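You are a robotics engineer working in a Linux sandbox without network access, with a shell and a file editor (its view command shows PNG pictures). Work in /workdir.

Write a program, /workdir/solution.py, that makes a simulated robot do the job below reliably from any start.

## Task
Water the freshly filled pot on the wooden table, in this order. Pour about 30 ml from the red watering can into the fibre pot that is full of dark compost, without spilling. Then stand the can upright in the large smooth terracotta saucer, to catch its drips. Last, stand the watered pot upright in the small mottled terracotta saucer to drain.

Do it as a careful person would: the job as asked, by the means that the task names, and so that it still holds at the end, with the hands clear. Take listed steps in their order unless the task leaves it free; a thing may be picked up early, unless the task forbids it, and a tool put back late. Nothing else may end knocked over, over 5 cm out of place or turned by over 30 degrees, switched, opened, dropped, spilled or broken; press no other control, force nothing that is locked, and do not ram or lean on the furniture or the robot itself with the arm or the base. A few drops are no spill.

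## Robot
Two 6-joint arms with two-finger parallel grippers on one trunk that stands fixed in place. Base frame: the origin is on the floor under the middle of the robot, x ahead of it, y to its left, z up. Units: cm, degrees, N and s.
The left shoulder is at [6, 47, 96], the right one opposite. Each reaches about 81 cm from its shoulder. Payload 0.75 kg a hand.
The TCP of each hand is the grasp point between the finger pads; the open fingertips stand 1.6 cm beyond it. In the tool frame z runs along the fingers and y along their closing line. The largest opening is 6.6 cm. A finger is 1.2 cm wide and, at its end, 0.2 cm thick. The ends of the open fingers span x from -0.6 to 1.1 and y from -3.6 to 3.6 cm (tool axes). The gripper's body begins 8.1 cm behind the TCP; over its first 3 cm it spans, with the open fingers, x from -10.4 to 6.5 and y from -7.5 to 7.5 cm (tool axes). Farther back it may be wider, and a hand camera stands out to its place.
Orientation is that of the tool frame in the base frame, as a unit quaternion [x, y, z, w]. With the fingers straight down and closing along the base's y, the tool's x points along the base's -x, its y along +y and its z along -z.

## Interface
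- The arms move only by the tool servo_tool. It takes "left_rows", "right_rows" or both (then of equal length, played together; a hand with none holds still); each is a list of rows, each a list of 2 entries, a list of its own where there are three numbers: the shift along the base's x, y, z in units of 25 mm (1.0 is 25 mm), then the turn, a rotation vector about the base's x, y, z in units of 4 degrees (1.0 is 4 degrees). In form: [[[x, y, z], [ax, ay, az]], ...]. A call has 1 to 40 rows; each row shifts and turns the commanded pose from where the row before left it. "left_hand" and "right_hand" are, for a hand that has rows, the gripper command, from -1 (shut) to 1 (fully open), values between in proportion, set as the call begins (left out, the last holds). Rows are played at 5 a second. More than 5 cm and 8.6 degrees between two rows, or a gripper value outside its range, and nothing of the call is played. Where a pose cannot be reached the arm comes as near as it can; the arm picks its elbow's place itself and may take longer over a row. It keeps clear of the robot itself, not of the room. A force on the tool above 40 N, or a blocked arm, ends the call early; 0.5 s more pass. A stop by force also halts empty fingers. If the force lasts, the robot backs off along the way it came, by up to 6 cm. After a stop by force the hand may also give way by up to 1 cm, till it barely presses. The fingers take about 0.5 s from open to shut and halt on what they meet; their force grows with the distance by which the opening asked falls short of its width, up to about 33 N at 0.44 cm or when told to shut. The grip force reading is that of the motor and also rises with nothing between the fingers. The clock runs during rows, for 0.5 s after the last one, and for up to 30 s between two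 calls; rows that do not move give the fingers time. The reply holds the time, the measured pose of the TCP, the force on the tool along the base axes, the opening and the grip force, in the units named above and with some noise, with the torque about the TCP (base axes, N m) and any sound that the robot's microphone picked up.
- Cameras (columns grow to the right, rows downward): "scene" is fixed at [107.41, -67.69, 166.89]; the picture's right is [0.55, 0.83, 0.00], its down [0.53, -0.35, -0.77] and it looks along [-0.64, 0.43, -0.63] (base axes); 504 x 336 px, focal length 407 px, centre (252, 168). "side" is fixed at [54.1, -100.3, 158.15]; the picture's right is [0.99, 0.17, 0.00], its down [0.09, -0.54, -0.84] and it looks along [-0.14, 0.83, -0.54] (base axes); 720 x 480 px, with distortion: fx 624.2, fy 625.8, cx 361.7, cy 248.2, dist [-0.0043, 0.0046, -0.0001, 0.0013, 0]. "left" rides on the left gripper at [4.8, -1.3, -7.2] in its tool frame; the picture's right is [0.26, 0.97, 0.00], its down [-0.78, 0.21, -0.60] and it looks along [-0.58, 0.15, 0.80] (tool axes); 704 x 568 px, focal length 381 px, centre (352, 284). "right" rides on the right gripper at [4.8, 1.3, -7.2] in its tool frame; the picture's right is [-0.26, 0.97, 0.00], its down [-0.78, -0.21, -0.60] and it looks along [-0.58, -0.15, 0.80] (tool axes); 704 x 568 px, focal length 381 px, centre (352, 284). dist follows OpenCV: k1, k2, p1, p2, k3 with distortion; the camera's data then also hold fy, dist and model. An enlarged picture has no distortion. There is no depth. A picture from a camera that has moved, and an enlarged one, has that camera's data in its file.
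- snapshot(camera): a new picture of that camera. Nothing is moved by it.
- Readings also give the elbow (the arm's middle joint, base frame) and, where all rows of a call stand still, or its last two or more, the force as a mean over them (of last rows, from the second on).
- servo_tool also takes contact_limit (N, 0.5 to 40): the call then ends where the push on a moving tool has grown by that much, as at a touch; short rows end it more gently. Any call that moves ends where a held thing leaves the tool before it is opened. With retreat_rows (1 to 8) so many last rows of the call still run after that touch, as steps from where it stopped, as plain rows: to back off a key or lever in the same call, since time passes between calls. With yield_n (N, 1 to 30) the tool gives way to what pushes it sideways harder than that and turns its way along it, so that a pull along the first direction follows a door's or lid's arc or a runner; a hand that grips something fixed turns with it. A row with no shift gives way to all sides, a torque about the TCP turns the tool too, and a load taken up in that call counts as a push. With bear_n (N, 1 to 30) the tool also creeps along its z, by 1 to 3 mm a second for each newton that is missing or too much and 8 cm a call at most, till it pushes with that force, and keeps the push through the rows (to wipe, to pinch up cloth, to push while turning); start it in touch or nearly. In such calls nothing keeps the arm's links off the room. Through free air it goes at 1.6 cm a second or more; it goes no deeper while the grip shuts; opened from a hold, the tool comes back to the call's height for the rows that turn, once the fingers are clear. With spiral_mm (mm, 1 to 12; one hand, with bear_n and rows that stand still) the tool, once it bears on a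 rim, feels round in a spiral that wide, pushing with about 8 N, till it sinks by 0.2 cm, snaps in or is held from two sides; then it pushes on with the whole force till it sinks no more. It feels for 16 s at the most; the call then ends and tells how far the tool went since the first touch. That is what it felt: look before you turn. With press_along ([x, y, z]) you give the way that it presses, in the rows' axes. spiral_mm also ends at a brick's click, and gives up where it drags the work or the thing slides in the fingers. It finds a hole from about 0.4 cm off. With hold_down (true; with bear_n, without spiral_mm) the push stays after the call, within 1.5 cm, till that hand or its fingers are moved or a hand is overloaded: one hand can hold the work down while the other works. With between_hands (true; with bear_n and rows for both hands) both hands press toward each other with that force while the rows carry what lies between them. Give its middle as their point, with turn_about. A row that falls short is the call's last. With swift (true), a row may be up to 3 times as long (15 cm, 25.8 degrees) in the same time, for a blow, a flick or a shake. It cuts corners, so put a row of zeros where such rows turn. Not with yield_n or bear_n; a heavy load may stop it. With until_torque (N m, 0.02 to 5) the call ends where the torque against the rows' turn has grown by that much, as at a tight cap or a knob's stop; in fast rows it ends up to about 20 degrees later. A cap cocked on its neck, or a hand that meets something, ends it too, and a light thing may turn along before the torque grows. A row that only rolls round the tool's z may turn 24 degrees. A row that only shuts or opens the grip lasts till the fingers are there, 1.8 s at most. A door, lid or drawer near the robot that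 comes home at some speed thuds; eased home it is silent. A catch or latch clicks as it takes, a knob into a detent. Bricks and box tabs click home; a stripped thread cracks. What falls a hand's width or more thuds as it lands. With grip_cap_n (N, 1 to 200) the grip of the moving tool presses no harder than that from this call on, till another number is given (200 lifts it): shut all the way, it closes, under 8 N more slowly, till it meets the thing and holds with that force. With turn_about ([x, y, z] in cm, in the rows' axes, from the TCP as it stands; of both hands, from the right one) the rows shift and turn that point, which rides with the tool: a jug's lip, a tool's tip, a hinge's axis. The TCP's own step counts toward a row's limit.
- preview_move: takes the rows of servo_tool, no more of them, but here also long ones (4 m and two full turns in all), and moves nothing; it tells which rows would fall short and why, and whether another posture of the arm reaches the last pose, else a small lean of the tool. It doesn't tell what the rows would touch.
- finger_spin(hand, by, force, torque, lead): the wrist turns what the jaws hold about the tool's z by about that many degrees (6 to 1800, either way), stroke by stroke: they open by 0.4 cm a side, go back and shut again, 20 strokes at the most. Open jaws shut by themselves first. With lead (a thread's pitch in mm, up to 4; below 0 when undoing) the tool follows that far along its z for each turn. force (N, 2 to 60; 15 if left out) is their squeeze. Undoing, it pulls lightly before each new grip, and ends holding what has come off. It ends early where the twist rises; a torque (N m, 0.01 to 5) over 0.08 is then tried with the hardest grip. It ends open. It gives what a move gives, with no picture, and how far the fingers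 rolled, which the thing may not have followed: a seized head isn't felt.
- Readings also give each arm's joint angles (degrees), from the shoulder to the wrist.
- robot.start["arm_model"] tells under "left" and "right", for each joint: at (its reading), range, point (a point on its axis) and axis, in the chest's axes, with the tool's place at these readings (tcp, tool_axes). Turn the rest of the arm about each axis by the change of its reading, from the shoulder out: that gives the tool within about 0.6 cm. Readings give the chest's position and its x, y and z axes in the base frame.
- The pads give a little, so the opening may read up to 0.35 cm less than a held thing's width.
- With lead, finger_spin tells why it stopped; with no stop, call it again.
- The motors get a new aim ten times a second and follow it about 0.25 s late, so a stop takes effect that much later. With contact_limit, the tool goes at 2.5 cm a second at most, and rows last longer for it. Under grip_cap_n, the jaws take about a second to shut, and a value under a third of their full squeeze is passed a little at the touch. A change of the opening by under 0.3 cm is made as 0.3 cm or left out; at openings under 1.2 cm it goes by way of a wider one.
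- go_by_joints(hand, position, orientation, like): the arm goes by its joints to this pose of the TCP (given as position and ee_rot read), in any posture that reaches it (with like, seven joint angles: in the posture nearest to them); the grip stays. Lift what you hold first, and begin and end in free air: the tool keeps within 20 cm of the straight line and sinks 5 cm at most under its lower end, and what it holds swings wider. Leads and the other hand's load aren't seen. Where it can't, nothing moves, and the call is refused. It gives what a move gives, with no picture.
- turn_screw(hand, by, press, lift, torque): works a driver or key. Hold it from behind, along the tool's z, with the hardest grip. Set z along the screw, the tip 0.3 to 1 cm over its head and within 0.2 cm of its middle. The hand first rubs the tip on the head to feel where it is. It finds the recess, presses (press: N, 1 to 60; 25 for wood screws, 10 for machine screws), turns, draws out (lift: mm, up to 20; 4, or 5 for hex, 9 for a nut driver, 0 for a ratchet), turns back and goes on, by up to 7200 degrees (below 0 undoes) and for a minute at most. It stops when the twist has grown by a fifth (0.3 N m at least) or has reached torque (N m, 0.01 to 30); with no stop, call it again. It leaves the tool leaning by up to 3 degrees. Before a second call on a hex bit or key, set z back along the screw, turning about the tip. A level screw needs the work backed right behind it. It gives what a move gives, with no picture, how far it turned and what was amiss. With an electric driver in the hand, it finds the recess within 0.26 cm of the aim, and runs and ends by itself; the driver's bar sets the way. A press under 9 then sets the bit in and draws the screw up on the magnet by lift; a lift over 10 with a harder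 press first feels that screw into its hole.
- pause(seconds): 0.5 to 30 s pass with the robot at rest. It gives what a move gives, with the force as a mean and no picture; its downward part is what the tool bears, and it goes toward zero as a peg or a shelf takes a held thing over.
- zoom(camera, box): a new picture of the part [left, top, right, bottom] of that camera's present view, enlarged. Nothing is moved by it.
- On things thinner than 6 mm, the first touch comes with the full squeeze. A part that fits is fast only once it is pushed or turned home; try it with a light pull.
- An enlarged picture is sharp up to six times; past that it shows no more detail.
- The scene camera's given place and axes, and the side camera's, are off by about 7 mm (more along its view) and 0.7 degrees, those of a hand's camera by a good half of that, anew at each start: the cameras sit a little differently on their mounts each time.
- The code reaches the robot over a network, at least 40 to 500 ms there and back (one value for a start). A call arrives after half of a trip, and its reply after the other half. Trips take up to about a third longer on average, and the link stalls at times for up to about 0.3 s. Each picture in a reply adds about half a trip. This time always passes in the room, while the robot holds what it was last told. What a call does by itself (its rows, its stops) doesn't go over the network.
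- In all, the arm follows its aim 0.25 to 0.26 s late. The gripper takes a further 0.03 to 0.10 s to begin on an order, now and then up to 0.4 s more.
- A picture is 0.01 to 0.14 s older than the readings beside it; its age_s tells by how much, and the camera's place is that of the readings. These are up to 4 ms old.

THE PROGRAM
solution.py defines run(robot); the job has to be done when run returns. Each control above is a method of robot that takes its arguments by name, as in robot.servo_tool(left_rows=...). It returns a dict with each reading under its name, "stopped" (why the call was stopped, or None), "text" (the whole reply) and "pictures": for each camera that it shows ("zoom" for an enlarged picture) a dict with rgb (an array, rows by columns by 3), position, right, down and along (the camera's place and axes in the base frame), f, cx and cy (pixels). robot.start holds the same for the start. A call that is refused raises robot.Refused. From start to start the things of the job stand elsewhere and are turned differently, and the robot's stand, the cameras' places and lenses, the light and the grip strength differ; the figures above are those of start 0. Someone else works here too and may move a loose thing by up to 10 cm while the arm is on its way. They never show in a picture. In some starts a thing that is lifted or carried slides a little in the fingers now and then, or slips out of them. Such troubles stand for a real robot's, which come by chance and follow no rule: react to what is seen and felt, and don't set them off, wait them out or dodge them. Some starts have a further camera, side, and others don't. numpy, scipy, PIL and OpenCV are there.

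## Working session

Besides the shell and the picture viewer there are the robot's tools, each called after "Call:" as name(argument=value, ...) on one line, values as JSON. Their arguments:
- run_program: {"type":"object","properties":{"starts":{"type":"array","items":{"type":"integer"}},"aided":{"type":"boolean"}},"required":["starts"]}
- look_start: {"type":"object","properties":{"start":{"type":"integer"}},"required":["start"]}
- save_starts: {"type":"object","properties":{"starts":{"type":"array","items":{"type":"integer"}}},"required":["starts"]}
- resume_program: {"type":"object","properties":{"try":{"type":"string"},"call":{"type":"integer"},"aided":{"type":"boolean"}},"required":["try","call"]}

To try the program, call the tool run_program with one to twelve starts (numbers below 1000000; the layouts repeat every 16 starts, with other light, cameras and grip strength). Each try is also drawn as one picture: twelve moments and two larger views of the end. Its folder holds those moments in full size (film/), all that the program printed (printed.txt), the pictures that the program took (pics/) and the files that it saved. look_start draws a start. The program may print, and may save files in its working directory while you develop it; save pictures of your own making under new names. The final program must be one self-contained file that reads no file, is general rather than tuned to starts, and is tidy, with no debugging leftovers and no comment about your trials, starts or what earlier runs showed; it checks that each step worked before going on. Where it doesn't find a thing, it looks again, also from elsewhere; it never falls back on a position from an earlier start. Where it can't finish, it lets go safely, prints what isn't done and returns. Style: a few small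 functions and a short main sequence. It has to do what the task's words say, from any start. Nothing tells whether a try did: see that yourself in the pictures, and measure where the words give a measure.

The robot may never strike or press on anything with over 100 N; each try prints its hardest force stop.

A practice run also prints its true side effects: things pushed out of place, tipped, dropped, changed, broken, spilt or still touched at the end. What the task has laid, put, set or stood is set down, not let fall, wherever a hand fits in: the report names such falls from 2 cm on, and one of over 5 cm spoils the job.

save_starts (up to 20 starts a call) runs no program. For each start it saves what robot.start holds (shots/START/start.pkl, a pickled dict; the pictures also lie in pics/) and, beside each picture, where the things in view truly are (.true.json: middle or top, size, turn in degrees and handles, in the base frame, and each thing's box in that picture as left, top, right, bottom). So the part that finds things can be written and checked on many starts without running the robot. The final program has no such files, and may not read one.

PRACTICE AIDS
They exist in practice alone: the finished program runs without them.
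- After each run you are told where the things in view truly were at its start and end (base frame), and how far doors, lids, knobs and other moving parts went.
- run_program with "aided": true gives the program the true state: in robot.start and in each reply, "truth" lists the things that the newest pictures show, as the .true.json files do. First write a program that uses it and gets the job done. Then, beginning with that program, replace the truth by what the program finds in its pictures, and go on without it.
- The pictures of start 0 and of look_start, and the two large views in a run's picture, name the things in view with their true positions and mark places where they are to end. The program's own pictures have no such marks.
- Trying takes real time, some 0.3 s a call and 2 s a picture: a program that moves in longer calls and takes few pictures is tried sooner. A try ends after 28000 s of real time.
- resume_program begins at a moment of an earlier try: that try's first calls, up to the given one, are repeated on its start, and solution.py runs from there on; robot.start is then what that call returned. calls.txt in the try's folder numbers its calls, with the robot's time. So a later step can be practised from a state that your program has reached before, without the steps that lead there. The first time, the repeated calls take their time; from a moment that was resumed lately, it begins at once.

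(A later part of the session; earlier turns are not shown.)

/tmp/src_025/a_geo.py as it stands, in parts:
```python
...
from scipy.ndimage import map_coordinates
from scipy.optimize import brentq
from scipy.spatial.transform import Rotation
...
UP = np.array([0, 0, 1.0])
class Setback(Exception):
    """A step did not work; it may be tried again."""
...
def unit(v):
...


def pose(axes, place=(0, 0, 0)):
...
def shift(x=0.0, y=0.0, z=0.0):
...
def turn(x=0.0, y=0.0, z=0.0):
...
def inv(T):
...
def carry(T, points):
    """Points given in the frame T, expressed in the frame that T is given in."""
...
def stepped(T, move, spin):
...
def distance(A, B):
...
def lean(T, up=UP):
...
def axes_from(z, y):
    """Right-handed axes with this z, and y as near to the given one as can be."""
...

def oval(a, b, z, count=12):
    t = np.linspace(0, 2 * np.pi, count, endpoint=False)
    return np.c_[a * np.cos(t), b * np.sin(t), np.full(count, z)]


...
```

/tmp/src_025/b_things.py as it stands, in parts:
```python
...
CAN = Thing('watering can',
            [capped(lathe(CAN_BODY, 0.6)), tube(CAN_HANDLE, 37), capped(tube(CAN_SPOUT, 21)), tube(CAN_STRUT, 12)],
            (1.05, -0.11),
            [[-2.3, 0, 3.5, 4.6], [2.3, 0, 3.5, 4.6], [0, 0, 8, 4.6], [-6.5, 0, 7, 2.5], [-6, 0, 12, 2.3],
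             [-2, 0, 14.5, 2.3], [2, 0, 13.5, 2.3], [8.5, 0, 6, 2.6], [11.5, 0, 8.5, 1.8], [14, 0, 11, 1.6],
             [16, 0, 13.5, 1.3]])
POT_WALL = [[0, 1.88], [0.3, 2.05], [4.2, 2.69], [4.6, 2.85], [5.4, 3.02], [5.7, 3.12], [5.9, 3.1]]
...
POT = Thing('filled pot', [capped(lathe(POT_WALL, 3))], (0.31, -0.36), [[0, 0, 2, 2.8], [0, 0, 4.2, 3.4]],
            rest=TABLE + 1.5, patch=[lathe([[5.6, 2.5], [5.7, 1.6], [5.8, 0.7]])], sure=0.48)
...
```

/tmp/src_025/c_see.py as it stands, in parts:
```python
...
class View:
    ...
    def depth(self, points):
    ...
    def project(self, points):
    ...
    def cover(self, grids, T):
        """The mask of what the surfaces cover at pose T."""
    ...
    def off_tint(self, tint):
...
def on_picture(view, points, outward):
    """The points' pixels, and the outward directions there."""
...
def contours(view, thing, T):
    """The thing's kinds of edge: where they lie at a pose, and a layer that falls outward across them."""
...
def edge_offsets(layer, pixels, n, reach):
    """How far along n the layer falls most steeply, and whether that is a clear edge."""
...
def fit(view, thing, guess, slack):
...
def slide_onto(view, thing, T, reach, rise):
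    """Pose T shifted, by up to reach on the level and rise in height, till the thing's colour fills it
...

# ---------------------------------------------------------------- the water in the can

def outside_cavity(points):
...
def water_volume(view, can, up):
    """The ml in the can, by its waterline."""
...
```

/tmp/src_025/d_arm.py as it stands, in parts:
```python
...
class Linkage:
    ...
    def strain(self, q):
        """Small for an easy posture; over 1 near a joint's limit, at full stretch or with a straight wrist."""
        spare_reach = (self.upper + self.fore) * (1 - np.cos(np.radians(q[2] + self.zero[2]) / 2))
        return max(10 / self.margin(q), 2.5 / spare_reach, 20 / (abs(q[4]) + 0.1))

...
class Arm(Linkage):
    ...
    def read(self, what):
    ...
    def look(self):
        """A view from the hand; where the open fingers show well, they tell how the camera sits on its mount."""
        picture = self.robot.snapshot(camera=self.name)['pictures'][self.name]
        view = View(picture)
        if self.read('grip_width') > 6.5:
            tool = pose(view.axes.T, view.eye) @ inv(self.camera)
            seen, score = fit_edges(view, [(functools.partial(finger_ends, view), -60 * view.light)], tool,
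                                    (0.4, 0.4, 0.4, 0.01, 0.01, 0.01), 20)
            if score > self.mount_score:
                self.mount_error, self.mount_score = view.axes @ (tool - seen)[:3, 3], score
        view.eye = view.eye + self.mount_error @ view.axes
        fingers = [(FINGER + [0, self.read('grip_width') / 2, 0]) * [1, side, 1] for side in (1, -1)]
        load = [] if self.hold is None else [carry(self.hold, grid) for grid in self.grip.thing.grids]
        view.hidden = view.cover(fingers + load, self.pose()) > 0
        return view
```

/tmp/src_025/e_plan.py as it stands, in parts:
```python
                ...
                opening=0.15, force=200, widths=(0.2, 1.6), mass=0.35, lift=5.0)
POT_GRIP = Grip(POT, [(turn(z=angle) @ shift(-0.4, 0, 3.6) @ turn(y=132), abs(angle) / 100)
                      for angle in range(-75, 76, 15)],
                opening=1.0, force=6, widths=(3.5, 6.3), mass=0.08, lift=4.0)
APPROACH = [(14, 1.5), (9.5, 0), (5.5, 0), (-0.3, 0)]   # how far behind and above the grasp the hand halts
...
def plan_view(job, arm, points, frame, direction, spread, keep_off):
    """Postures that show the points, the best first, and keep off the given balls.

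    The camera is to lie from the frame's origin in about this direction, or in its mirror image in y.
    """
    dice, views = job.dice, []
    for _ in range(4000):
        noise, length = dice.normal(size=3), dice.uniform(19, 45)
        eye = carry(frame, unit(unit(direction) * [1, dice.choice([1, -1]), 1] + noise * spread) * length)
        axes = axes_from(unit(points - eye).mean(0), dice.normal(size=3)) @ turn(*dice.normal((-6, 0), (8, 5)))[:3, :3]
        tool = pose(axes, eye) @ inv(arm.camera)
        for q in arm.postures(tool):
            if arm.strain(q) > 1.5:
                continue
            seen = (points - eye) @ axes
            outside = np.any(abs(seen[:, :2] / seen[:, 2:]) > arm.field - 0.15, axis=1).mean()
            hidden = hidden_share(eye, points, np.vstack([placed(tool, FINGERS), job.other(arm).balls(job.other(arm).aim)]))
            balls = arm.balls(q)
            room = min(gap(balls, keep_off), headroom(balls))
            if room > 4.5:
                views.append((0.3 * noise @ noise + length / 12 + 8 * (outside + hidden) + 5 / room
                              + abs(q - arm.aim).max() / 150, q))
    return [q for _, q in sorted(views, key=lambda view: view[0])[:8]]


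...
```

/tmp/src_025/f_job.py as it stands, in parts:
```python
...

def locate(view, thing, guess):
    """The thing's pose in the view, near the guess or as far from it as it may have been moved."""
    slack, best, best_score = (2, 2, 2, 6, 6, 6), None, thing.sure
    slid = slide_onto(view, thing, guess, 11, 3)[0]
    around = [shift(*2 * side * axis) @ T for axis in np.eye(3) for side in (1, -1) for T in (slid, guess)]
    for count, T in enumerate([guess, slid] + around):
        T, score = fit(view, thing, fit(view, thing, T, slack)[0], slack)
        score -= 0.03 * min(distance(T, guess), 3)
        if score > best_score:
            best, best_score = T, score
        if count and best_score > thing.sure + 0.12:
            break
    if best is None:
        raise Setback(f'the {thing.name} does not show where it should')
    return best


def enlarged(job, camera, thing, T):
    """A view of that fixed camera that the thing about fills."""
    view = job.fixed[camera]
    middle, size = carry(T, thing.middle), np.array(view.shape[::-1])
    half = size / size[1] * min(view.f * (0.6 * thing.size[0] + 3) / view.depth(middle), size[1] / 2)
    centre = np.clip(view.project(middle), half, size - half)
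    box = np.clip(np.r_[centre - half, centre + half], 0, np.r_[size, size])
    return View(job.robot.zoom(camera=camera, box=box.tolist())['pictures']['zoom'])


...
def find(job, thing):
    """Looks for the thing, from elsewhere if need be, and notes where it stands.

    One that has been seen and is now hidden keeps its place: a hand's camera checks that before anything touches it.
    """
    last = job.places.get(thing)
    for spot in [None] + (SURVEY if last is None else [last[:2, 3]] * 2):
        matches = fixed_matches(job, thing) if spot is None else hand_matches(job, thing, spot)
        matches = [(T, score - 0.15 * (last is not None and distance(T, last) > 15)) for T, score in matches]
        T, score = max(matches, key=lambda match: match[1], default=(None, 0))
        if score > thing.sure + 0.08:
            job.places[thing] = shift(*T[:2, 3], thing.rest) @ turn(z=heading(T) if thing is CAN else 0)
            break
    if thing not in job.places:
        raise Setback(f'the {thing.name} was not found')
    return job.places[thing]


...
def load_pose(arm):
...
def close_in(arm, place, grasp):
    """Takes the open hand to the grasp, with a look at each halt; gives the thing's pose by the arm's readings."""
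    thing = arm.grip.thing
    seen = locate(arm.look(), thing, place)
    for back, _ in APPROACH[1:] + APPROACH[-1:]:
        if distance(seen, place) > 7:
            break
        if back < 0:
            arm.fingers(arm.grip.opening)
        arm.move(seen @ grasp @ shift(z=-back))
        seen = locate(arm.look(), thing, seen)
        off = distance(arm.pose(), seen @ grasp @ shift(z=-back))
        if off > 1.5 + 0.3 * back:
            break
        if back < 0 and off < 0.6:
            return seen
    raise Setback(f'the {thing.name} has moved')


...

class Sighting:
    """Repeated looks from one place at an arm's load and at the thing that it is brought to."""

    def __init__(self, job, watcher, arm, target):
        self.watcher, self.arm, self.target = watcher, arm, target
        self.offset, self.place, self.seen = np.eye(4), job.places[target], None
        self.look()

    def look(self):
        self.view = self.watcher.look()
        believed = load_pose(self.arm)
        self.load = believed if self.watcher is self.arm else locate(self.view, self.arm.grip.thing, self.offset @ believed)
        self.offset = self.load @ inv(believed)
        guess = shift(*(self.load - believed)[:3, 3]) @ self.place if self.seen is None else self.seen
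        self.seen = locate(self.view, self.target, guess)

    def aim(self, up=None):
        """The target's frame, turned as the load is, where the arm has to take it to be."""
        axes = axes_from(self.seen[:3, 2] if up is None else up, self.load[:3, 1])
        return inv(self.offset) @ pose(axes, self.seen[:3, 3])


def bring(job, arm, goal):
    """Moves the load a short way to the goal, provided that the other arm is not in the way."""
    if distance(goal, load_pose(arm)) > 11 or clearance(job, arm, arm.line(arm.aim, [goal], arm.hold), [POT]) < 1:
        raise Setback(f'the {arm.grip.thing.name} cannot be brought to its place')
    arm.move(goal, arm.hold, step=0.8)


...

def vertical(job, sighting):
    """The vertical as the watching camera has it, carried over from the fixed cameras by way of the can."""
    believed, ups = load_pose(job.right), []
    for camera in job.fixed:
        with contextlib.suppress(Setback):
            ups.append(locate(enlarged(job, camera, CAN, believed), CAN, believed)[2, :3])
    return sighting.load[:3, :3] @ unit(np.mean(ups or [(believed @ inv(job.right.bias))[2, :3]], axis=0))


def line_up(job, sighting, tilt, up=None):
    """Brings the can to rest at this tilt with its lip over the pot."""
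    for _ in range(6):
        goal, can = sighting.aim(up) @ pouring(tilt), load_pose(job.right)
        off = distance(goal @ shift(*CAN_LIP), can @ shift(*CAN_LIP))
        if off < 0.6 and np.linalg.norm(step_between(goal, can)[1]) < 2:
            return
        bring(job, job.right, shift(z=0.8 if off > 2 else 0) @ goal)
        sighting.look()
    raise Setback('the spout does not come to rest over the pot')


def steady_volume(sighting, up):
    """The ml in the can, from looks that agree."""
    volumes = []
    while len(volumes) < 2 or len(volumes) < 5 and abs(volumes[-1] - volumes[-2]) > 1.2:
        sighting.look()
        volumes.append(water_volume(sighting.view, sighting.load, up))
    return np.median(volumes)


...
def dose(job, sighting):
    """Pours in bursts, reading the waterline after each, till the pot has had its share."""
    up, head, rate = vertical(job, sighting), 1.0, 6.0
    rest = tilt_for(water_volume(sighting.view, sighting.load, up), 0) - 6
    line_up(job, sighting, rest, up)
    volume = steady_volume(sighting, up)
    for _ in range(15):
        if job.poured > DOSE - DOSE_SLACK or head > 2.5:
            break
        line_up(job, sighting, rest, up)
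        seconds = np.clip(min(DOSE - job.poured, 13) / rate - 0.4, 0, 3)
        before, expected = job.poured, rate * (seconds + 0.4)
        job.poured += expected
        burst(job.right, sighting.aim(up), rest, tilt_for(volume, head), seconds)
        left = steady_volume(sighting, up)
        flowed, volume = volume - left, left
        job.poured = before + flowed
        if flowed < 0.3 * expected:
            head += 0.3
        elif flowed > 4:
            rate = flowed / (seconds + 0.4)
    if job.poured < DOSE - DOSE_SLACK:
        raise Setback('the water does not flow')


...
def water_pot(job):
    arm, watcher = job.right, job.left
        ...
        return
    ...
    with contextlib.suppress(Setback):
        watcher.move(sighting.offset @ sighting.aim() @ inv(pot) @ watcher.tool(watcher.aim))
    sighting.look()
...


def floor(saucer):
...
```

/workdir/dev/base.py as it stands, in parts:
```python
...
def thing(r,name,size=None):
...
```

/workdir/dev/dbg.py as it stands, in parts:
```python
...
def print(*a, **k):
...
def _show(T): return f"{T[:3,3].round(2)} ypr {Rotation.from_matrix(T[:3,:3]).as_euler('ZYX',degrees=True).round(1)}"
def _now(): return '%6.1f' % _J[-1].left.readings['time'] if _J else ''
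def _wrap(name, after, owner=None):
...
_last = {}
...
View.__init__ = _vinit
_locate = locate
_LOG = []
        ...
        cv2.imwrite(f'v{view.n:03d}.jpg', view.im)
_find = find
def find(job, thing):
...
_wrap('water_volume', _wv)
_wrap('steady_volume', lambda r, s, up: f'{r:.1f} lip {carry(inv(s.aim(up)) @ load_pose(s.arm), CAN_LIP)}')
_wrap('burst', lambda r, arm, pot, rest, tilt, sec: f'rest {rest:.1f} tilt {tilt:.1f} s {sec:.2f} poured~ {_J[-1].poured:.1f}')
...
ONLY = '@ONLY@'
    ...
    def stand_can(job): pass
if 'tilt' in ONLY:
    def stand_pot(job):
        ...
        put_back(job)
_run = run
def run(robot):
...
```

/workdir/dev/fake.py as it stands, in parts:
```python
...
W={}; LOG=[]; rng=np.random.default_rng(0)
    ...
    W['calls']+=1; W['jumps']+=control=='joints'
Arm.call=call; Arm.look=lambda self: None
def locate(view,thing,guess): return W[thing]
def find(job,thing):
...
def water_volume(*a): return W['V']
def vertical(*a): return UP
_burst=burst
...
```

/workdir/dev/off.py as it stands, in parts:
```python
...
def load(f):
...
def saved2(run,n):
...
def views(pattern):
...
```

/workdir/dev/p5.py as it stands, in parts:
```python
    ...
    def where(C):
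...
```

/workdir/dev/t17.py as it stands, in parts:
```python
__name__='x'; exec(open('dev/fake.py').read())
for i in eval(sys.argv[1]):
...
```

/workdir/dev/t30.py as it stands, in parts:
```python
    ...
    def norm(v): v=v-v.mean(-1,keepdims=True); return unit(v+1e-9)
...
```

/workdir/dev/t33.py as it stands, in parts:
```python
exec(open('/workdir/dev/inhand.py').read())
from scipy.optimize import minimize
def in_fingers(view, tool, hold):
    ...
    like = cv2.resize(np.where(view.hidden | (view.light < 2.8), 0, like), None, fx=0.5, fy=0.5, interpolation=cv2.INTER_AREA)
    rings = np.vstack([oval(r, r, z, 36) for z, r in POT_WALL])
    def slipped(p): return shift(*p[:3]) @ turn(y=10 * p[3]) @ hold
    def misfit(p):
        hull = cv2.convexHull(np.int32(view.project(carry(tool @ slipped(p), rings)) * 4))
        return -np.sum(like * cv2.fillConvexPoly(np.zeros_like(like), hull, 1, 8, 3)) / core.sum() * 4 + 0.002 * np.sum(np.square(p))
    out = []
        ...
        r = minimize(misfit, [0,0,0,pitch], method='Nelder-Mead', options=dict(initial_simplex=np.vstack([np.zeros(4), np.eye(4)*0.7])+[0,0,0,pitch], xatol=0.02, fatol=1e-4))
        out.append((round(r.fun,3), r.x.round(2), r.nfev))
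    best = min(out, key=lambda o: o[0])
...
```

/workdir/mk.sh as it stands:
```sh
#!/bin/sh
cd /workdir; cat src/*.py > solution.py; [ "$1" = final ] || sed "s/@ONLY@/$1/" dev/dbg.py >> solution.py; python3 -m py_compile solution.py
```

View /workdir/my/a.png

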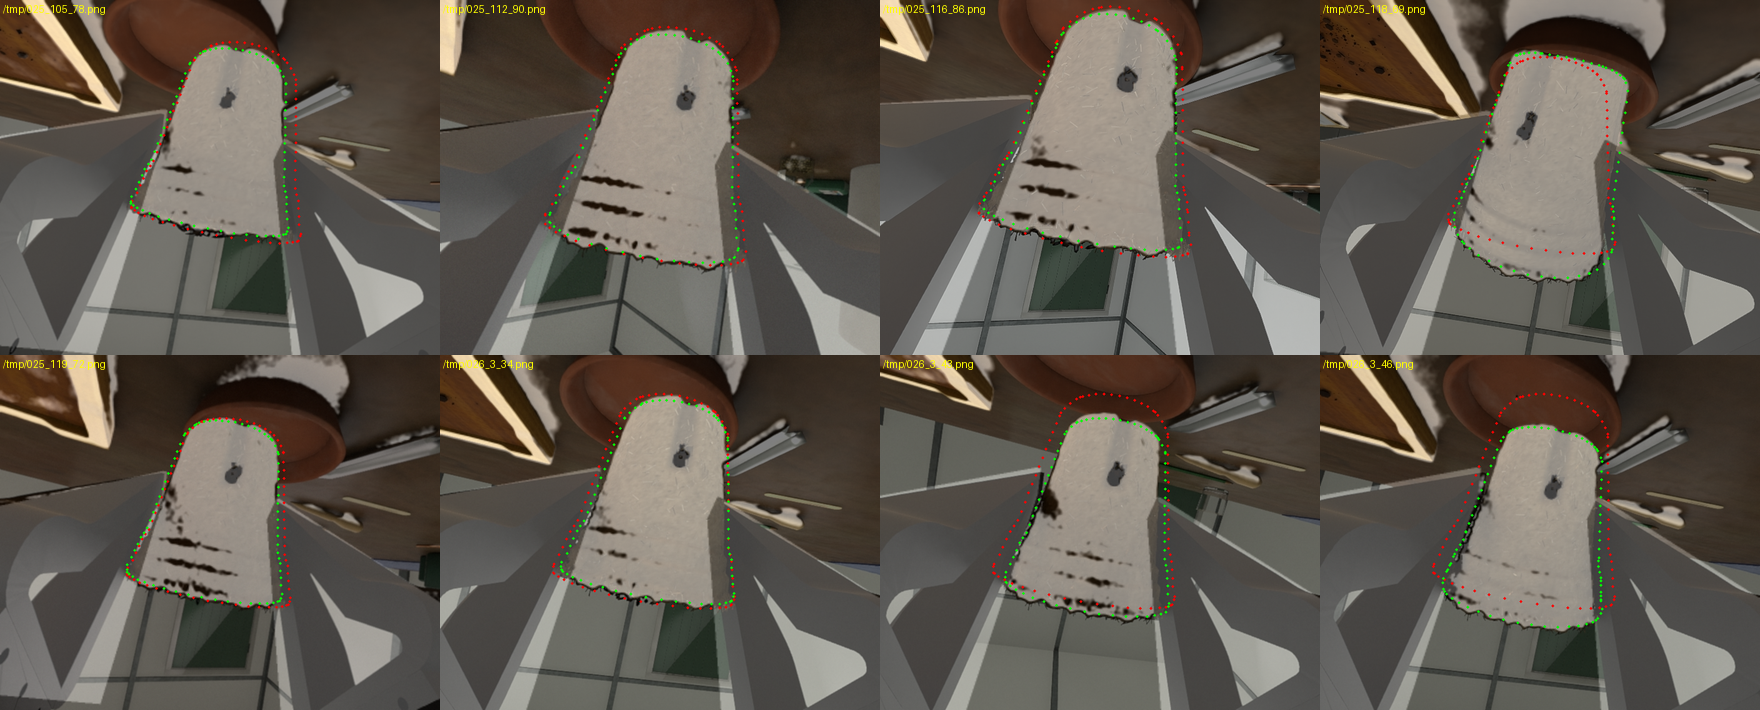

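```bash
cd /workdir && sed -i 's/oval(r, r, z, 36)/oval(r*SC, r*SC, z, 36)/; s/^from scipy.optimize import minimize/from scipy.optimize import minimize; SC=float(sys.argv[1])/; s/0.002 \* np.sum/0.004 * np.sum/; s/round(r.fun,3)/round(float(r.fun),3)/' dev/t33.py && python3 dev/t33.py 0.96 | cut -c1-170; grep -h "pick width" runs/025*/log.txt | cut -c1-230 | grep -v "width 0"
```

```text
024_100_55 -1.378 [(-1.425, [-0.22, -0.04, 0.38, 0.21]), (-1.405, [0.16, -0.06, -0.25, -1.08]), (-1.423, [-0.27, -0.01, 0.6, 0.49])] 0.1s
024_101_67 -1.364 [(-1.428, [-0.21, 0.21, 0.31, 0.1]), (-1.402, [0.2, 0.18, -0.41, -1.38]), (-1.419, [-0.35, 0.26, 0.71, 0.6])] 0.2s
024_102_54 -1.507 [(-1.52, [-0.07, 0.1, 0.1, 0.07]), (-1.521, [-0.02, 0.1, 0.01, -0.13]), (-1.521, [-0.06, 0.13, 0.07, -0.02])] 0.2s
024_103_55 -1.317 [(-1.332, [-0.16, -0.04, 0.22, 0.21]), (-1.299, [0.39, -0.07, -0.53, -1.57]), (-1.331, [-0.2, -0.03, 0.31, 0.34])] 0.2s
024_104_83 -1.111 [(-1.151, [-0.2, -0.08, 0.28, 0.23]), (-1.129, [-0.09, -0.27, -0.2, -0.5]), (-1.15, [-0.26, -0.1, 0.42, 0.42])] 0.2s
024_106_53 -1.302 [(-1.348, [-0.21, 0.21, 0.22, 0.11]), (-1.3, [0.33, 0.1, -0.75, -1.68]), (-1.348, [-0.25, 0.2, 0.32, 0.34])] 0.1s
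024_108_58 -1.368 [(-1.444, [-0.25, 0.28, 0.23, -0.03]), (-1.417, [0.17, 0.23, -0.49, -1.44]), (-1.445, [-0.27, 0.28, 0.27, 0.02])] 0.2s
024_109_58 -1.209 [(-1.27, [-0.24, 0.05, 0.26, 0.09]), (-1.228, [0.13, 0.02, -0.47, -1.33]), (-1.271, [-0.27, 0.07, 0.32, 0.2])] 0.2s
024_110_54 -1.531 [(-1.58, [-0.16, 0.06, 0.28, 0.07]), (-1.555, [0.24, 0.06, -0.19, -1.43]), (-1.577, [-0.24, 0.12, 0.59, 0.52])] 0.2s
024_111_57 -1.011 [(-1.18, [-0.27, -0.7, 0.34, 0.4]), (-1.18, [-0.29, -0.74, 0.35, 0.37]), (-1.172, [-0.16, -0.76, 0.25, 0.31])] 0.3s
025_104_71 -1.127 [(-1.193, [-0.18, -0.18, 0.28, 0.06]), (-1.181, [0.05, -0.22, -0.31, -0.82]), (-1.194, [-0.13, -0.16, 0.13, -0.19])] 0.2s
025_105_78 -1.358 [(-1.457, [-0.27, -0.22, 0.48, 0.2]), (-1.436, [0.14, -0.21, -0.21, -1.25]), (-1.456, [-0.29, -0.15, 0.56, 0.33])] 0.2s
025_107_71 -1.444 [(-1.472, [-0.18, -0.0, 0.18, 0.18]), (-1.442, [0.29, -0.04, -0.53, -1.57]), (-1.47, [-0.2, -0.02, 0.22, 0.24])] 0.2s
025_108_70 -1.439 [(-1.482, [-0.17, 0.15, 0.14, 0.07]), (-1.452, [0.26, 0.14, -0.61, -1.55]), (-1.482, [-0.16, 0.18, 0.15, 0.1])] 0.2s
025_112_90 -1.227 [(-1.245, [-0.13, 0.01, 0.19, 0.16]), (-1.217, [0.17, -0.0, -0.71, -1.07]), (-1.245, [-0.15, -0.02, 0.11, 0.04])] 0.2s
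025_113_72 -1.239 [(-1.333, [-0.22, -0.33, 0.29, 0.15]), (-1.307, [0.19, -0.39, -0.52, -1.39]), (-1.333, [-0.22, -0.33, 0.3, 0.16])] 0.2s
025_114_74 -1.350 [(-1.375, [-0.15, -0.05, 0.26, 0.2]), (-1.337, [0.16, -0.11, -0.61, -1.19]), (-1.375, [-0.25, -0.02, 0.52, 0.54])] 0.2s
025_115_74 -1.349 [(-1.408, [-0.16, 0.09, 0.22, -0.03]), (-1.373, [0.15, -0.02, -0.55, -1.03]), (-1.409, [-0.19, 0.11, 0.22, -0.05])] 0.2s
025_116_86 -1.175 [(-1.212, [-0.15, -0.01, 0.32, 0.21]), (-1.178, [0.2, -0.06, -0.6, -1.15]), (-1.212, [-0.19, -0.01, 0.46, 0.39])] 0.2s
025_117_71 -1.311 [(-1.435, [-0.27, 0.42, 0.13, -0.03]), (-1.394, [0.16, 0.36, -0.68, -1.52]), (-1.432, [-0.36, 0.44, 0.29, 0.16])] 0.2s
025_118_69 -1.686 [(-2.028, [0.24, 0.11, -0.75, 0.88]), (-1.897, [0.95, 0.01, -1.68, -2.15]), (-2.062, [0.18, 0.09, -0.57, 1.9])] 0.2s
025_119_72 -1.427 [(-1.448, [-0.14, -0.12, 0.3, 0.34]), (-1.42, [0.33, -0.11, -0.52, -1.33]), (-1.449, [-0.13, -0.11, 0.24, 0.23])] 0.2s
026_10_34 -1.180 [(-1.219, [-0.22, 0.33, 0.21, 0.04]), (-1.183, [0.25, 0.29, -0.38, -1.54]), (-1.219, [-0.2, 0.36, 0.23, 0.12])] 0.2s
026_10_43 -0.873 [(-0.918, [-0.22, 0.38, 0.25, 0.04]), (-0.909, [-0.12, 0.2, -0.0, -0.35]), (-0.904, [-0.39, 0.5, 0.76, 1.11])] 0.2s
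026_10_46 -1.179 [(-1.219, [-0.16, 0.28, 0.17, -0.01]), (-1.184, [0.26, 0.27, -0.44, -1.52]), (-1.217, [-0.36, 0.41, 0.52, 0.53])] 0.2s
026_118_34 -1.451 [(-1.471, [-0.14, 0.14, 0.17, 0.09]), (-1.443, [0.31, 0.06, -0.61, -1.45]), (-1.473, [-0.13, 0.13, 0.12, 0.02])] 0.1s
026_118_43 -1.340 [(-1.367, [-0.13, 0.21, 0.16, 0.06]), (-1.339, [0.33, 0.06, -0.58, -1.57]), (-1.366, [-0.21, 0.19, 0.22, 0.09])] 0.2s
026_118_46 -1.442 [(-1.465, [-0.13, 0.19, 0.14, 0.06]), (-1.436, [0.3, 0.07, -0.68, -1.4]), (-1.465, [-0.13, 0.18, 0.15, 0.04])] 0.2s
026_3_34 -1.310 [(-1.348, [-0.12, 0.18, 0.26, 0.09]), (-1.317, [0.36, 0.13, -0.57, -1.58]), (-1.348, [-0.15, 0.12, 0.42, 0.35])] 0.1s
026_3_43 -0.991 [(-1.197, [-0.62, 0.23, 0.18, 0.07]), (-1.157, [-0.09, 0.16, -0.79, -1.75]), (-1.194, [-0.66, 0.16, 0.22, 0.11])] 0.2s
026_3_46 -0.921 [(-1.336, [-0.94, 0.2, 0.2, 0.47]), (-1.282, [-0.25, 0.09, -1.08, -2.06]), (-1.332, [-1.0, 0.3, 0.28, 0.61])] 0.2s
 169.1 pick width 5.15 force 4.0 tool in thing [-0.05 -0.26  3.77] ypr [-179.8   52.7 -179.3] bias [0.   0.   0.52] ypr [0.  2.3 2.7] mount [ 0.11 -0.17  0.4 ] 1.00
 230.0 pick width 5.02 force 5.5 tool in thing [-0.27 -0.1   3.83] ypr [164.4  51.1 179.5] bias [0.   0.   0.36] ypr [0.  0.7 0.5] mount [-0.05  0.16 -0.26] 1.00
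 170.8 pick width 4.85 force 3.7 tool in thing [-0.45 -0.07  3.23] ypr [-179.2   48.7 -179.1] bias [ 0.    0.   -0.47] ypr [ 0.   3.  -6.4] mount [ 0.32  0.2  -0.03] 1.00
 198.2 pick width 4.92 force 4.7 tool in thing [-0.11  0.16  3.47] ypr [179.5  49.2 179.5] bias [ 0.    0.   -0.03] ypr [-0.   1.2  1.2] mount [-0.02  0.03 -0.31] 1.00
 288.0 pick width 5.08 force 5.1 tool in thing [0.13 0.04 3.78] ypr [179.2  49.5 179.3] bias [0.   0.   0.41] ypr [-0.  -0.8  2.5] mount [ 0.1  -0.09  0.55] 0.89
 211.0 pick width 4.86 force 5.3 tool in thing [-0.2  -0.24  3.39] ypr [ 180.    48.7 -179.9] bias [ 0.    0.   -0.15] ypr [-0.   1.5 -4.1] mount [0.09 0.17 0.26] 1.00
 202.8 pick width 5.13 force 4.2 tool in thing [ 0.15 -0.21  3.73] ypr [179.3  48.2 179.2] bias [0.   0.   0.82] ypr [ 0.  -4.2  1.1] mount [ 0.16 -0.09 -0.06] 1.00
 210.3 pick width 5.04 force 4.7 tool in thing [-0.13 -0.13  3.75] ypr [179.2  51.1 179.3] bias [0.   0.   0.42] ypr [-0.   1.2  1.3] mount [-0.13 -0.25 -0.19] 1.00
 285.5 pick width 5.1 force 4.4 tool in thing [ 0.04 -0.08  3.76] ypr [ 179.7   49.5 -180. ] bias [0.   0.   0.54] ypr [-0.  -0.5  3. ] mount [0.17 0.28 1.  ] 1.00
 211.9 pick width 4.99 force 5.3 tool in thing [-0.14  0.34  3.7 ] ypr [178.   51.7 177.8] bias [0.   0.   0.05] ypr [-0.  2.  3.] mount [-0.22  0.12 -0.23] 1.00
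 189.9 pick width 4.88 force 4.1 tool in thing [-0.46  0.28  3.47] ypr [147.8  50.4 177.2] bias [ 0.    0.   -0.82] ypr [ 0.   4.9 -1.3] mount [-0.13  0.09 -0.18] 1.00
 195.2 pick width 4.88 force 4.7 tool in thing [-0.28 -0.1   3.5 ] ypr [179.1  48.8 179.1] bias [ 0.    0.   -0.15] ypr [-0.   1.2 -1.8] mount [ 0.1   0.   -0.64] 1.00
```

```bash
cd /workdir && python3 - <<'EOF'
import re
def sub(f, a, b, n=1):
    s=open(f).read(); assert s.count(a)>=1, (f,a); assert n==0 or s.count(a)==n, (f,a,s.count(a)); open(f,'w').write(s.replace(a,b))
sub('src/a_geo.py','from scipy.optimize import brentq','from scipy.optimize import brentq, minimize')
sub('src/a_geo.py','''def oval(a, b''','''def stood_up(T, up):
    """The pose T, turned about its origin till its z is along up."""
    return pose(axes_from(up, T[:3, 1]), T[:3, 3])


def oval(a, b''')
sub('src/c_see.py','''# ---------------------------------------------------------------- the water in the can
''','''def pot_in_fingers(view, tool, hold):
    """The held pot's pose in the tool frame, by its silhouette; it may have slid or swung from hold."""
    core = cv2.erode(view.cover(POT.grids, tool @ hold), np.ones((61, 61))) > 0
    unlike = cv2.GaussianBlur(view.off_tint(np.median(view.tint[core], 0)), (0, 0), 2)
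    like = np.where(view.hidden | (view.light < 2.8), 0, np.clip((0.17 - unlike) / 0.04, -1, 1))[::2, ::2]
    rings = np.vstack([oval(0.96 * r, 0.96 * r, z, 36) for z, r in POT_WALL])

    def slipped(slip):
        return shift(*slip[:3]) @ turn(y=10 * slip[3]) @ hold

    def misfit(slip):
        hull = cv2.convexHull(np.int32(4 * view.project(carry(tool @ slipped(slip), rings))))
        return 0.001 * slip @ slip - np.sum(like * cv2.fillConvexPoly(np.zeros(like.shape), hull, 1, 8, 3)) / core.sum()
    starts = [0.7 * np.eye(5, 4, -1) + [0, 0, 0, swing] for swing in (0, -2, 2)]
    fits = [minimize(misfit, start[0], method='Nelder-Mead', options={'initial_simplex': start, 'xatol': 0.02})
            for start in starts]
    return slipped(min(fits, key=lambda result: result.fun).x)


# ---------------------------------------------------------------- the water in the can
''')
sub('src/d_arm.py','2.5 / spare_reach','3.5 / spare_reach')
sub('src/d_arm.py','''        load = [] if self.hold is None else [carry(self.hold, grid) for grid in self.grip.thing.grids]
        view.hidden = view.cover(fingers + load, self.pose()) > 0
''','''        view.hidden = view.cover(fingers, self.pose()) > 0
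''')
sub('src/e_plan.py','shift(-0.4, 0, 3.6)','shift(-0.3, 0, 3.6)')
sub('src/e_plan.py','force=6, widths=(3.5, 6.3)','force=7, widths=(1.0, 6.3)')
sub('src/e_plan.py','''                              + abs(q - arm.aim).max() / 150, q))''','''                              + 0.5 * arm.strain(q) ** 2 + abs(q - arm.aim).max() / 150, q))''')
f='src/f_job.py'
s=open(f).read()
a=s.index('def locate('); b=s.index('def enlarged(')
s=s[:a]+'''def refit(view, thing, guess, tilt):
    slack = (2, 2, 2, tilt, tilt, 6)
    return fit(view, thing, fit(view, thing, guess, slack)[0], slack)


def locate(view, thing, guess, tilt=6):
    """The thing's pose in the view, near the guess or as far from it as it may have been moved.

    tilt: how far the guess may well lean.
    """
    best, best_score = None, thing.sure
    slid = slide_onto(view, thing, guess, 11, 3)[0]
    around = [shift(*2 * side * axis) @ T for axis in np.eye(3) for side in (1, -1) for T in (slid, guess)]
    for count, T in enumerate([guess, slid] + around):
        T, score = refit(view, thing, T, tilt)
        score -= 0.03 * min(distance(T, guess), 3)
        if score > best_score:
            best, best_score = T, score
        if count and best_score > thing.sure + 0.12:
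            break
    if best is None:
        raise Setback(f'the {thing.name} does not show where it should')
    return best


def track(view, thing, last, tilt=6):
    """The same for a thing that has just been seen, and is most likely still there."""
    T, score = refit(view, thing, last, tilt)
    return T if score > 0.85 * thing.sure and distance(T, last) < 1 else locate(view, thing, last, tilt)


'''+s[b:]
open(f,'w').write(s)
sub(f,'''        matches = [(T, score - 0.15 * (last is not None and distance(T, last) > 15)) for T, score in matches]
''','')
sub(f,'seen = locate(arm.look(), thing, seen)','seen = track(arm.look(), thing, seen)')
s=open(f).read()
a=s.index('class Sighting'); b=s.index('def bring(')
s=s[:a]+'''def vertical(job, arm):
    """The vertical in the frame of the arm's load: by the fixed cameras for the can, else by the readings."""
    believed, ups = load_pose(arm), []
    for camera in job.fixed if arm.grip.thing is CAN else ():
        with contextlib.suppress(Setback):
            ups.append(locate(enlarged(job, camera, CAN, believed), CAN, believed)[2, :3])
    return unit(np.mean(ups or [(believed @ inv(arm.bias))[2, :3]], axis=0))


class Sighting:
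    """Repeated looks from one place at an arm's load and at the thing that it is brought to.

    load, seen and up: the load, the target and the vertical as the watching camera has them;
    offset: what takes the arm's readings to these.
    """

    def __init__(self, job, watcher, arm, target):
        self.watcher, self.arm, self.target, self.offset = watcher, arm, target, np.eye(4)
        self.see_load(locate)
        self.up = self.load[:3, :3] @ vertical(job, arm)
        self.seen = shift(*(self.load - load_pose(arm))[:3, 3]) @ job.places[target]
        self.see_target(locate)

    def see_load(self, search):
        arm, self.view = self.arm, self.watcher.look()
        if self.watcher is arm:
            arm.hold = pot_in_fingers(self.view, arm.pose(), inv(arm.pose()) @ load_pose(arm))
            self.load = load_pose(arm)
            self.view.hidden |= cv2.dilate(self.view.cover(POT.grids, self.load), np.ones((9, 9))) > 0
        else:
            self.load = search(self.view, arm.grip.thing, self.offset @ load_pose(arm))
            self.offset = self.load @ inv(load_pose(arm))

    def see_target(self, search):
        self.seen = search(self.view, self.target, stood_up(self.seen, self.up), tilt=1.5)

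    def look(self):
        self.see_load(track)
        self.see_target(track)

    def aim(self):
        """The target's frame, turned as the load is, where the arm has to take it to be."""
        return inv(self.offset) @ stood_up(pose(self.load[:3, :3], self.seen[:3, 3]), self.up)


'''+s[b:]
a=s.index('def vertical(job, sighting)'); b=s.index('def line_up(')
s=s[:a]+s[b:]
open(f,'w').write(s)
sub(f,'def line_up(job, sighting, tilt, up=None):','def line_up(job, sighting, tilt):')
sub(f,'sighting.aim(up)','sighting.aim()',0)
sub(f,'def steady_volume(sighting, up):','def steady_volume(sighting):')
sub(f,'steady_volume(sighting, up)','steady_volume(sighting)',0)
sub(f,'water_volume(sighting.view, sighting.load, up)','water_volume(sighting.view, sighting.load, sighting.up)',0)
sub(f,'line_up(job, sighting, rest, up)','line_up(job, sighting, rest)',0)
sub(f,'up, head, rate = vertical(job, sighting), 1.0, 6.0','head, rate = 1.0, 6.0')
sub(f,'''    sighting.look()
    dose(job, sighting)
''','''    dose(job, Sighting(job, watcher, arm, POT))
''')
EOF
grep -n "sighting" src/f_job.py | head -60
```

```text
232:def line_up(job, sighting, tilt):
235:        goal, can = sighting.aim() @ pouring(tilt), load_pose(job.right)
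240:        sighting.look()
244:def steady_volume(sighting):
248:        sighting.look()
249:        volumes.append(water_volume(sighting.view, sighting.load, sighting.up))
260:def dose(job, sighting):
263:    rest = tilt_for(water_volume(sighting.view, sighting.load, sighting.up), 0) - 6
264:    line_up(job, sighting, rest)
265:    volume = steady_volume(sighting)
269:        line_up(job, sighting, rest)
273:        burst(job.right, sighting.aim(), rest, tilt_for(volume, head), seconds)
274:        left = steady_volume(sighting)
305:    sighting = Sighting(job, watcher, arm, POT)
306:    line_up(job, sighting, POUR_TILTS[0])
308:        watcher.move(sighting.offset @ sighting.aim() @ inv(pot) @ watcher.tool(watcher.aim))
326:def stand(job, sighting):
328:    thing, saucer = sighting.arm.grip.thing, sighting.target
329:    seat = sighting.aim() @ floor(saucer)
330:    set_down(sighting.arm, seat)
332:    view = sighting.watcher.look()
333:    stands = inv(locate(view, saucer, sighting.seen) @ floor(saucer)) @ locate(view, thing, sighting.offset @ seat)
346:    sighting, height = Sighting(job, watcher, arm, saucer), 3.5
348:        seat = sighting.aim() @ floor(saucer)
351:            return stand(job, sighting)
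354:        sighting.look()
362:    sighting = Sighting(job, arm, arm, saucer)
363:    bring(job, arm, hovering(arm, sighting.aim() @ floor(saucer), 6.5))
364:    sighting.look()
365:    bring(job, arm, sighting.aim() @ floor(saucer) @ shift(z=2.5))
366:    stand(job, sighting)
```

```bash
cd /workdir && python3 - <<'EOF'
def sub(f, a, b, n=1):
    s=open(f).read(); assert s.count(a)>=1, (f,a); assert n==0 or s.count(a)==n, (f,a,s.count(a)); open(f,'w').write(s.replace(a,b))
f='src/f_job.py'
sub('src/c_see.py','''    """The held pot's pose in the tool frame, by its silhouette; it may have slid or swung from hold."""
''','''    """The held pot's pose in the tool frame, by its silhouette; it may have slid or swung from hold.

    A swing that the hand cannot undo and stay off the table is left out: the pot rights itself as it lands.
    """
''')
sub('src/c_see.py','''    return slipped(min(fits, key=lambda result: result.fun).x)
''','''    held = slipped(min(fits, key=lambda result: result.fun).x)
    return stepped(held, 0, (0, min(60 - lean(held, -UP), 0), 0))
''')
sub(f,'''    stands = inv(locate(view, saucer, sighting.seen) @ floor(saucer)) @ locate(view, thing, sighting.offset @ seat)
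    if lean(stands) > 8 or np.linalg.norm(stands[:3, 3]) > 2:''','''    ground = track(view, saucer, sighting.seen, tilt=1.5) @ floor(saucer)
    stands = inv(ground) @ track(view, thing, sighting.offset @ seat)
    if lean(stands) > 8 or np.linalg.norm(stands[:3, 3]) > 2.8:''')
sub(f,'''            arm.hold = pot_in_fingers(self.view, arm.pose(), inv(arm.pose()) @ load_pose(arm))
            self.load = load_pose(arm)
''','''            arm.hold = pot_in_fingers(self.view, arm.pose(), arm.hold)
            self.load = load_pose(arm)
''')
s=open('dev/dbg.py').read()
a=s.index("_locate = locate"); b=s.index("_find = find")
s=s[:a]+'''_LOG = []; _DEPTH = [0]
def _logged(_f, tag):
  def g(view, thing, guess, *a, **k):
    if not _DEPTH[0]: _last['all'] = []
    _DEPTH[0] += 1
    try:
        _last['T'] = _f(view, thing, guess, *a, **k); return _last['T']
    finally:
      _DEPTH[0] -= 1
      if not _DEPTH[0]:
        T = _last.get('T', guess); print(_now(), f'  see#{view.n} {thing.name[:7]}', _show(T), _last['all'][1::2], 'off %.1f d %.0f' % (distance(T, guess), view.depth(T[:3, 3])), tag)
        _LOG.append((view.n, thing.name, guess, T, view.eye)); pickle.dump(_LOG, open('log.pkl', 'wb'))
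        if not hasattr(view, 'im'):
            view.im = np.array(view.raw['rgb'])[..., ::-1].copy()
            cv2.imwrite(f'v{view.n:03d}_raw.png', view.im); cv2.imwrite(f'v{view.n:03d}_hid.png', np.uint8(view.hidden) * 255); pickle.dump({k: v for k, v in view.raw.items() if k != 'rgb'}, open(f'v{view.n:03d}.pkl', 'wb'))
        try:
            for where, layer in contours(view, thing, T):
                X, o = where(T); u, n = on_picture(view, X, o); d, ok = edge_offsets(layer, u, n, 3)
                for p, good in zip(u, ok & (abs(d) < 1.5)): cv2.circle(view.im, tuple(int(c) for c in np.clip(p - .5, -99, 999).round()), 1, (255, 255, 0) if good else (255, 0, 255), -1)
        except Exception: pass
        cv2.imwrite(f'v{view.n:03d}.jpg', view.im)
  return g
locate = _logged(locate, 'L'); track = _logged(track, 'T')
_wrap('pot_in_fingers', lambda r, view, tool, hold: f'{_show(r @ inv(hold))} lean {lean(r, -UP):.0f}')
'''+s[b:]
import re
s=re.sub(r"_wrap\('vertical'.*\n","_wrap('vertical', lambda r, job, arm: f'{r.round(3)} by arm {(load_pose(arm) @ inv(arm.bias))[2,:3].round(3)}')\n",s)
s=s.replace("lambda r, s, up: f'{r:.1f} lip {carry(inv(s.aim(up))","lambda r, s: f'{r:.1f} lip {carry(inv(s.aim())")
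a=s.index("if 'tilt' in ONLY"); b=s.index("_run = run")
s=s[:a]+s[b:]
open('dev/dbg.py','w').write(s)
s=open('dev/fake.py').read()
s=s.replace("def locate(view,thing,guess): return W[thing]","def locate(view,thing,guess,tilt=0): return W[thing]\ntrack=locate\ndef pot_in_fingers(v,t,h): return h\nclass FV:\n    hidden=np.zeros((9,9),bool)\n    def cover(s,*a): return np.zeros((9,9),np.uint8)").replace("Arm.look=lambda self: None","Arm.look=lambda self: FV()").replace("def vertical(*a): return UP","def vertical(job,arm): return load_pose(arm)[2,:3]")
open('dev/fake.py','w').write(s)
EOF
./mk.sh; (timeout 550 python3 dev/fake.py "range(0,16,2)" > /tmp/f0 2>&1 & timeout 550 python3 dev/fake.py "range(1,16,2)" > /tmp/f1 2>&1; wait); cat /tmp/f0 /tmp/f1
```

```text
0 Done: 30 ml poured, and the can and the pot stand in their saucers.
      calls 72 jumps 29 6s
2 Done: 30 ml poured, and the can and the pot stand in their saucers.
      calls 69 jumps 26 8s
4 Done: 30 ml poured, and the can and the pot stand in their saucers.
      calls 77 jumps 33 10s
6 Done: 30 ml poured, and the can and the pot stand in their saucers.
      calls 72 jumps 30 7s
8 Done: 30 ml poured, and the can and the pot stand in their saucers.
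      calls 75 jumps 32 10s
10 Done: 30 ml poured, and the can and the pot stand in their saucers.
      calls 76 jumps 33 8s
12 Done: 30 ml poured, and the can and the pot stand in their saucers.
      calls 77 jumps 33 10s
14 Done: 30 ml poured, and the can and the pot stand in their saucers.
      calls 76 jumps 32 7s
1 Done: 30 ml poured, and the can and the pot stand in their saucers.
      calls 69 jumps 26 10s
3 Done: 30 ml poured, and the can and the pot stand in their saucers.
      calls 76 jumps 33 7s
5 Done: 30 ml poured, and the can and the pot stand in their saucers.
      calls 73 jumps 29 9s
7 Done: 30 ml poured, and the can and the pot stand in their saucers.
      calls 71 jumps 29 10s
9 Done: 30 ml poured, and the can and the pot stand in their saucers.
      calls 73 jumps 30 4s
11 Done: 30 ml poured, and the can and the pot stand in their saucers.
      calls 65 jumps 22 9s
13 Done: 30 ml poured, and the can and the pot stand in their saucers.
      calls 76 jumps 32 8s
15 Done: 30 ml poured, and the can and the pot stand in their saucers.
      calls 76 jumps 32 8s
```

```bash
cd /workdir && cat > dev/t34.py <<'EOF'
exec(open('/workdir/dev/off.py').read())
import collections
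rng=np.random.default_rng(int(sys.argv[1])); R=collections.defaultdict(list)
for k,(run,n,names) in enumerate(views('025*')):
    if k%2!=int(sys.argv[1]): continue
    v,d=saved2(run,n)
    if v.shape!=(568,704) or abs(v.f-381)>30: continue
    for th,(g,T) in d.items():
        T0,s0=refit(v,th,T,6)
        for _ in range(2):
            a=rng.uniform(0,6.28); r=rng.uniform(2,10); G=shift(r*np.cos(a),r*np.sin(a))@T
            T1,s1=refit(v,th,G,6)
            R[th.name].append((s0,s1,distance(T1,G),distance(T1,T),v.depth(T[:3,3])))
            if s1>0.85*th.sure and distance(T1,G)<1 : print('false',run,n,th.name,'r %.1f s %.2f true %.2f'%(r,s1,s0))
for k,x in R.items():
    x=np.array(x); f=x[(x[:,2]<1)]
    print(k,len(x),'true pct',np.percentile(x[:,0],[0,2,10,50]),'false near',len(f),np.percentile(f[:,1],[50,90,99,100]))
EOF
(timeout 570 python3 dev/t34.py 0 > /tmp/f0 2>&1 & timeout 570 python3 dev/t34.py 1 > /tmp/f1 2>&1; wait); cat /tmp/f0 /tmp/f1
```

```text
false 025_start104 66 filled pot r 3.9 s 0.59 true 0.59
false 025_start112 84 filled pot r 3.0 s 0.41 true 0.74
false 025_start113 67 filled pot r 2.1 s 0.41 true 0.63
false 025_start114 68 filled pot r 9.0 s 0.45 true 0.74
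false 025_start116 88 filled pot r 8.8 s 0.41 true 0.81
watering can 324 true pct [0.78 0.86 0.91 0.96] false near 136 [0.   0.15 0.21 0.24]
filled pot 300 true pct [0.53 0.63 0.66 0.74] false near 92 [0.15 0.36 0.46 0.59]
large saucer 56 true pct [0.65 0.65 0.67 0.75] false near 53 [0. 0. 0. 0.]
small saucer 38 true pct [0.64 0.64 0.67 0.75] false near 36 [0. 0. 0. 0.]
false 025_start107 66 filled pot r 2.4 s 0.48 true 0.60
false 025_start113 38 filled pot r 3.3 s 0.44 true 0.74
false 025_start114 69 filled pot r 3.7 s 0.41 true 0.55
watering can 328 true pct [0.83 0.85 0.9  0.96] false near 159 [0.   0.17 0.28 0.34]
filled pot 302 true pct [0.52 0.6  0.65 0.73] false near 106 [0.18 0.31 0.44 0.48]
large saucer 56 true pct [0.61 0.61 0.68 0.75] false near 54 [0. 0. 0. 0.]
small saucer 34 true pct [0.6  0.6  0.66 0.83] false near 31 [0. 0. 0. 0.]
```

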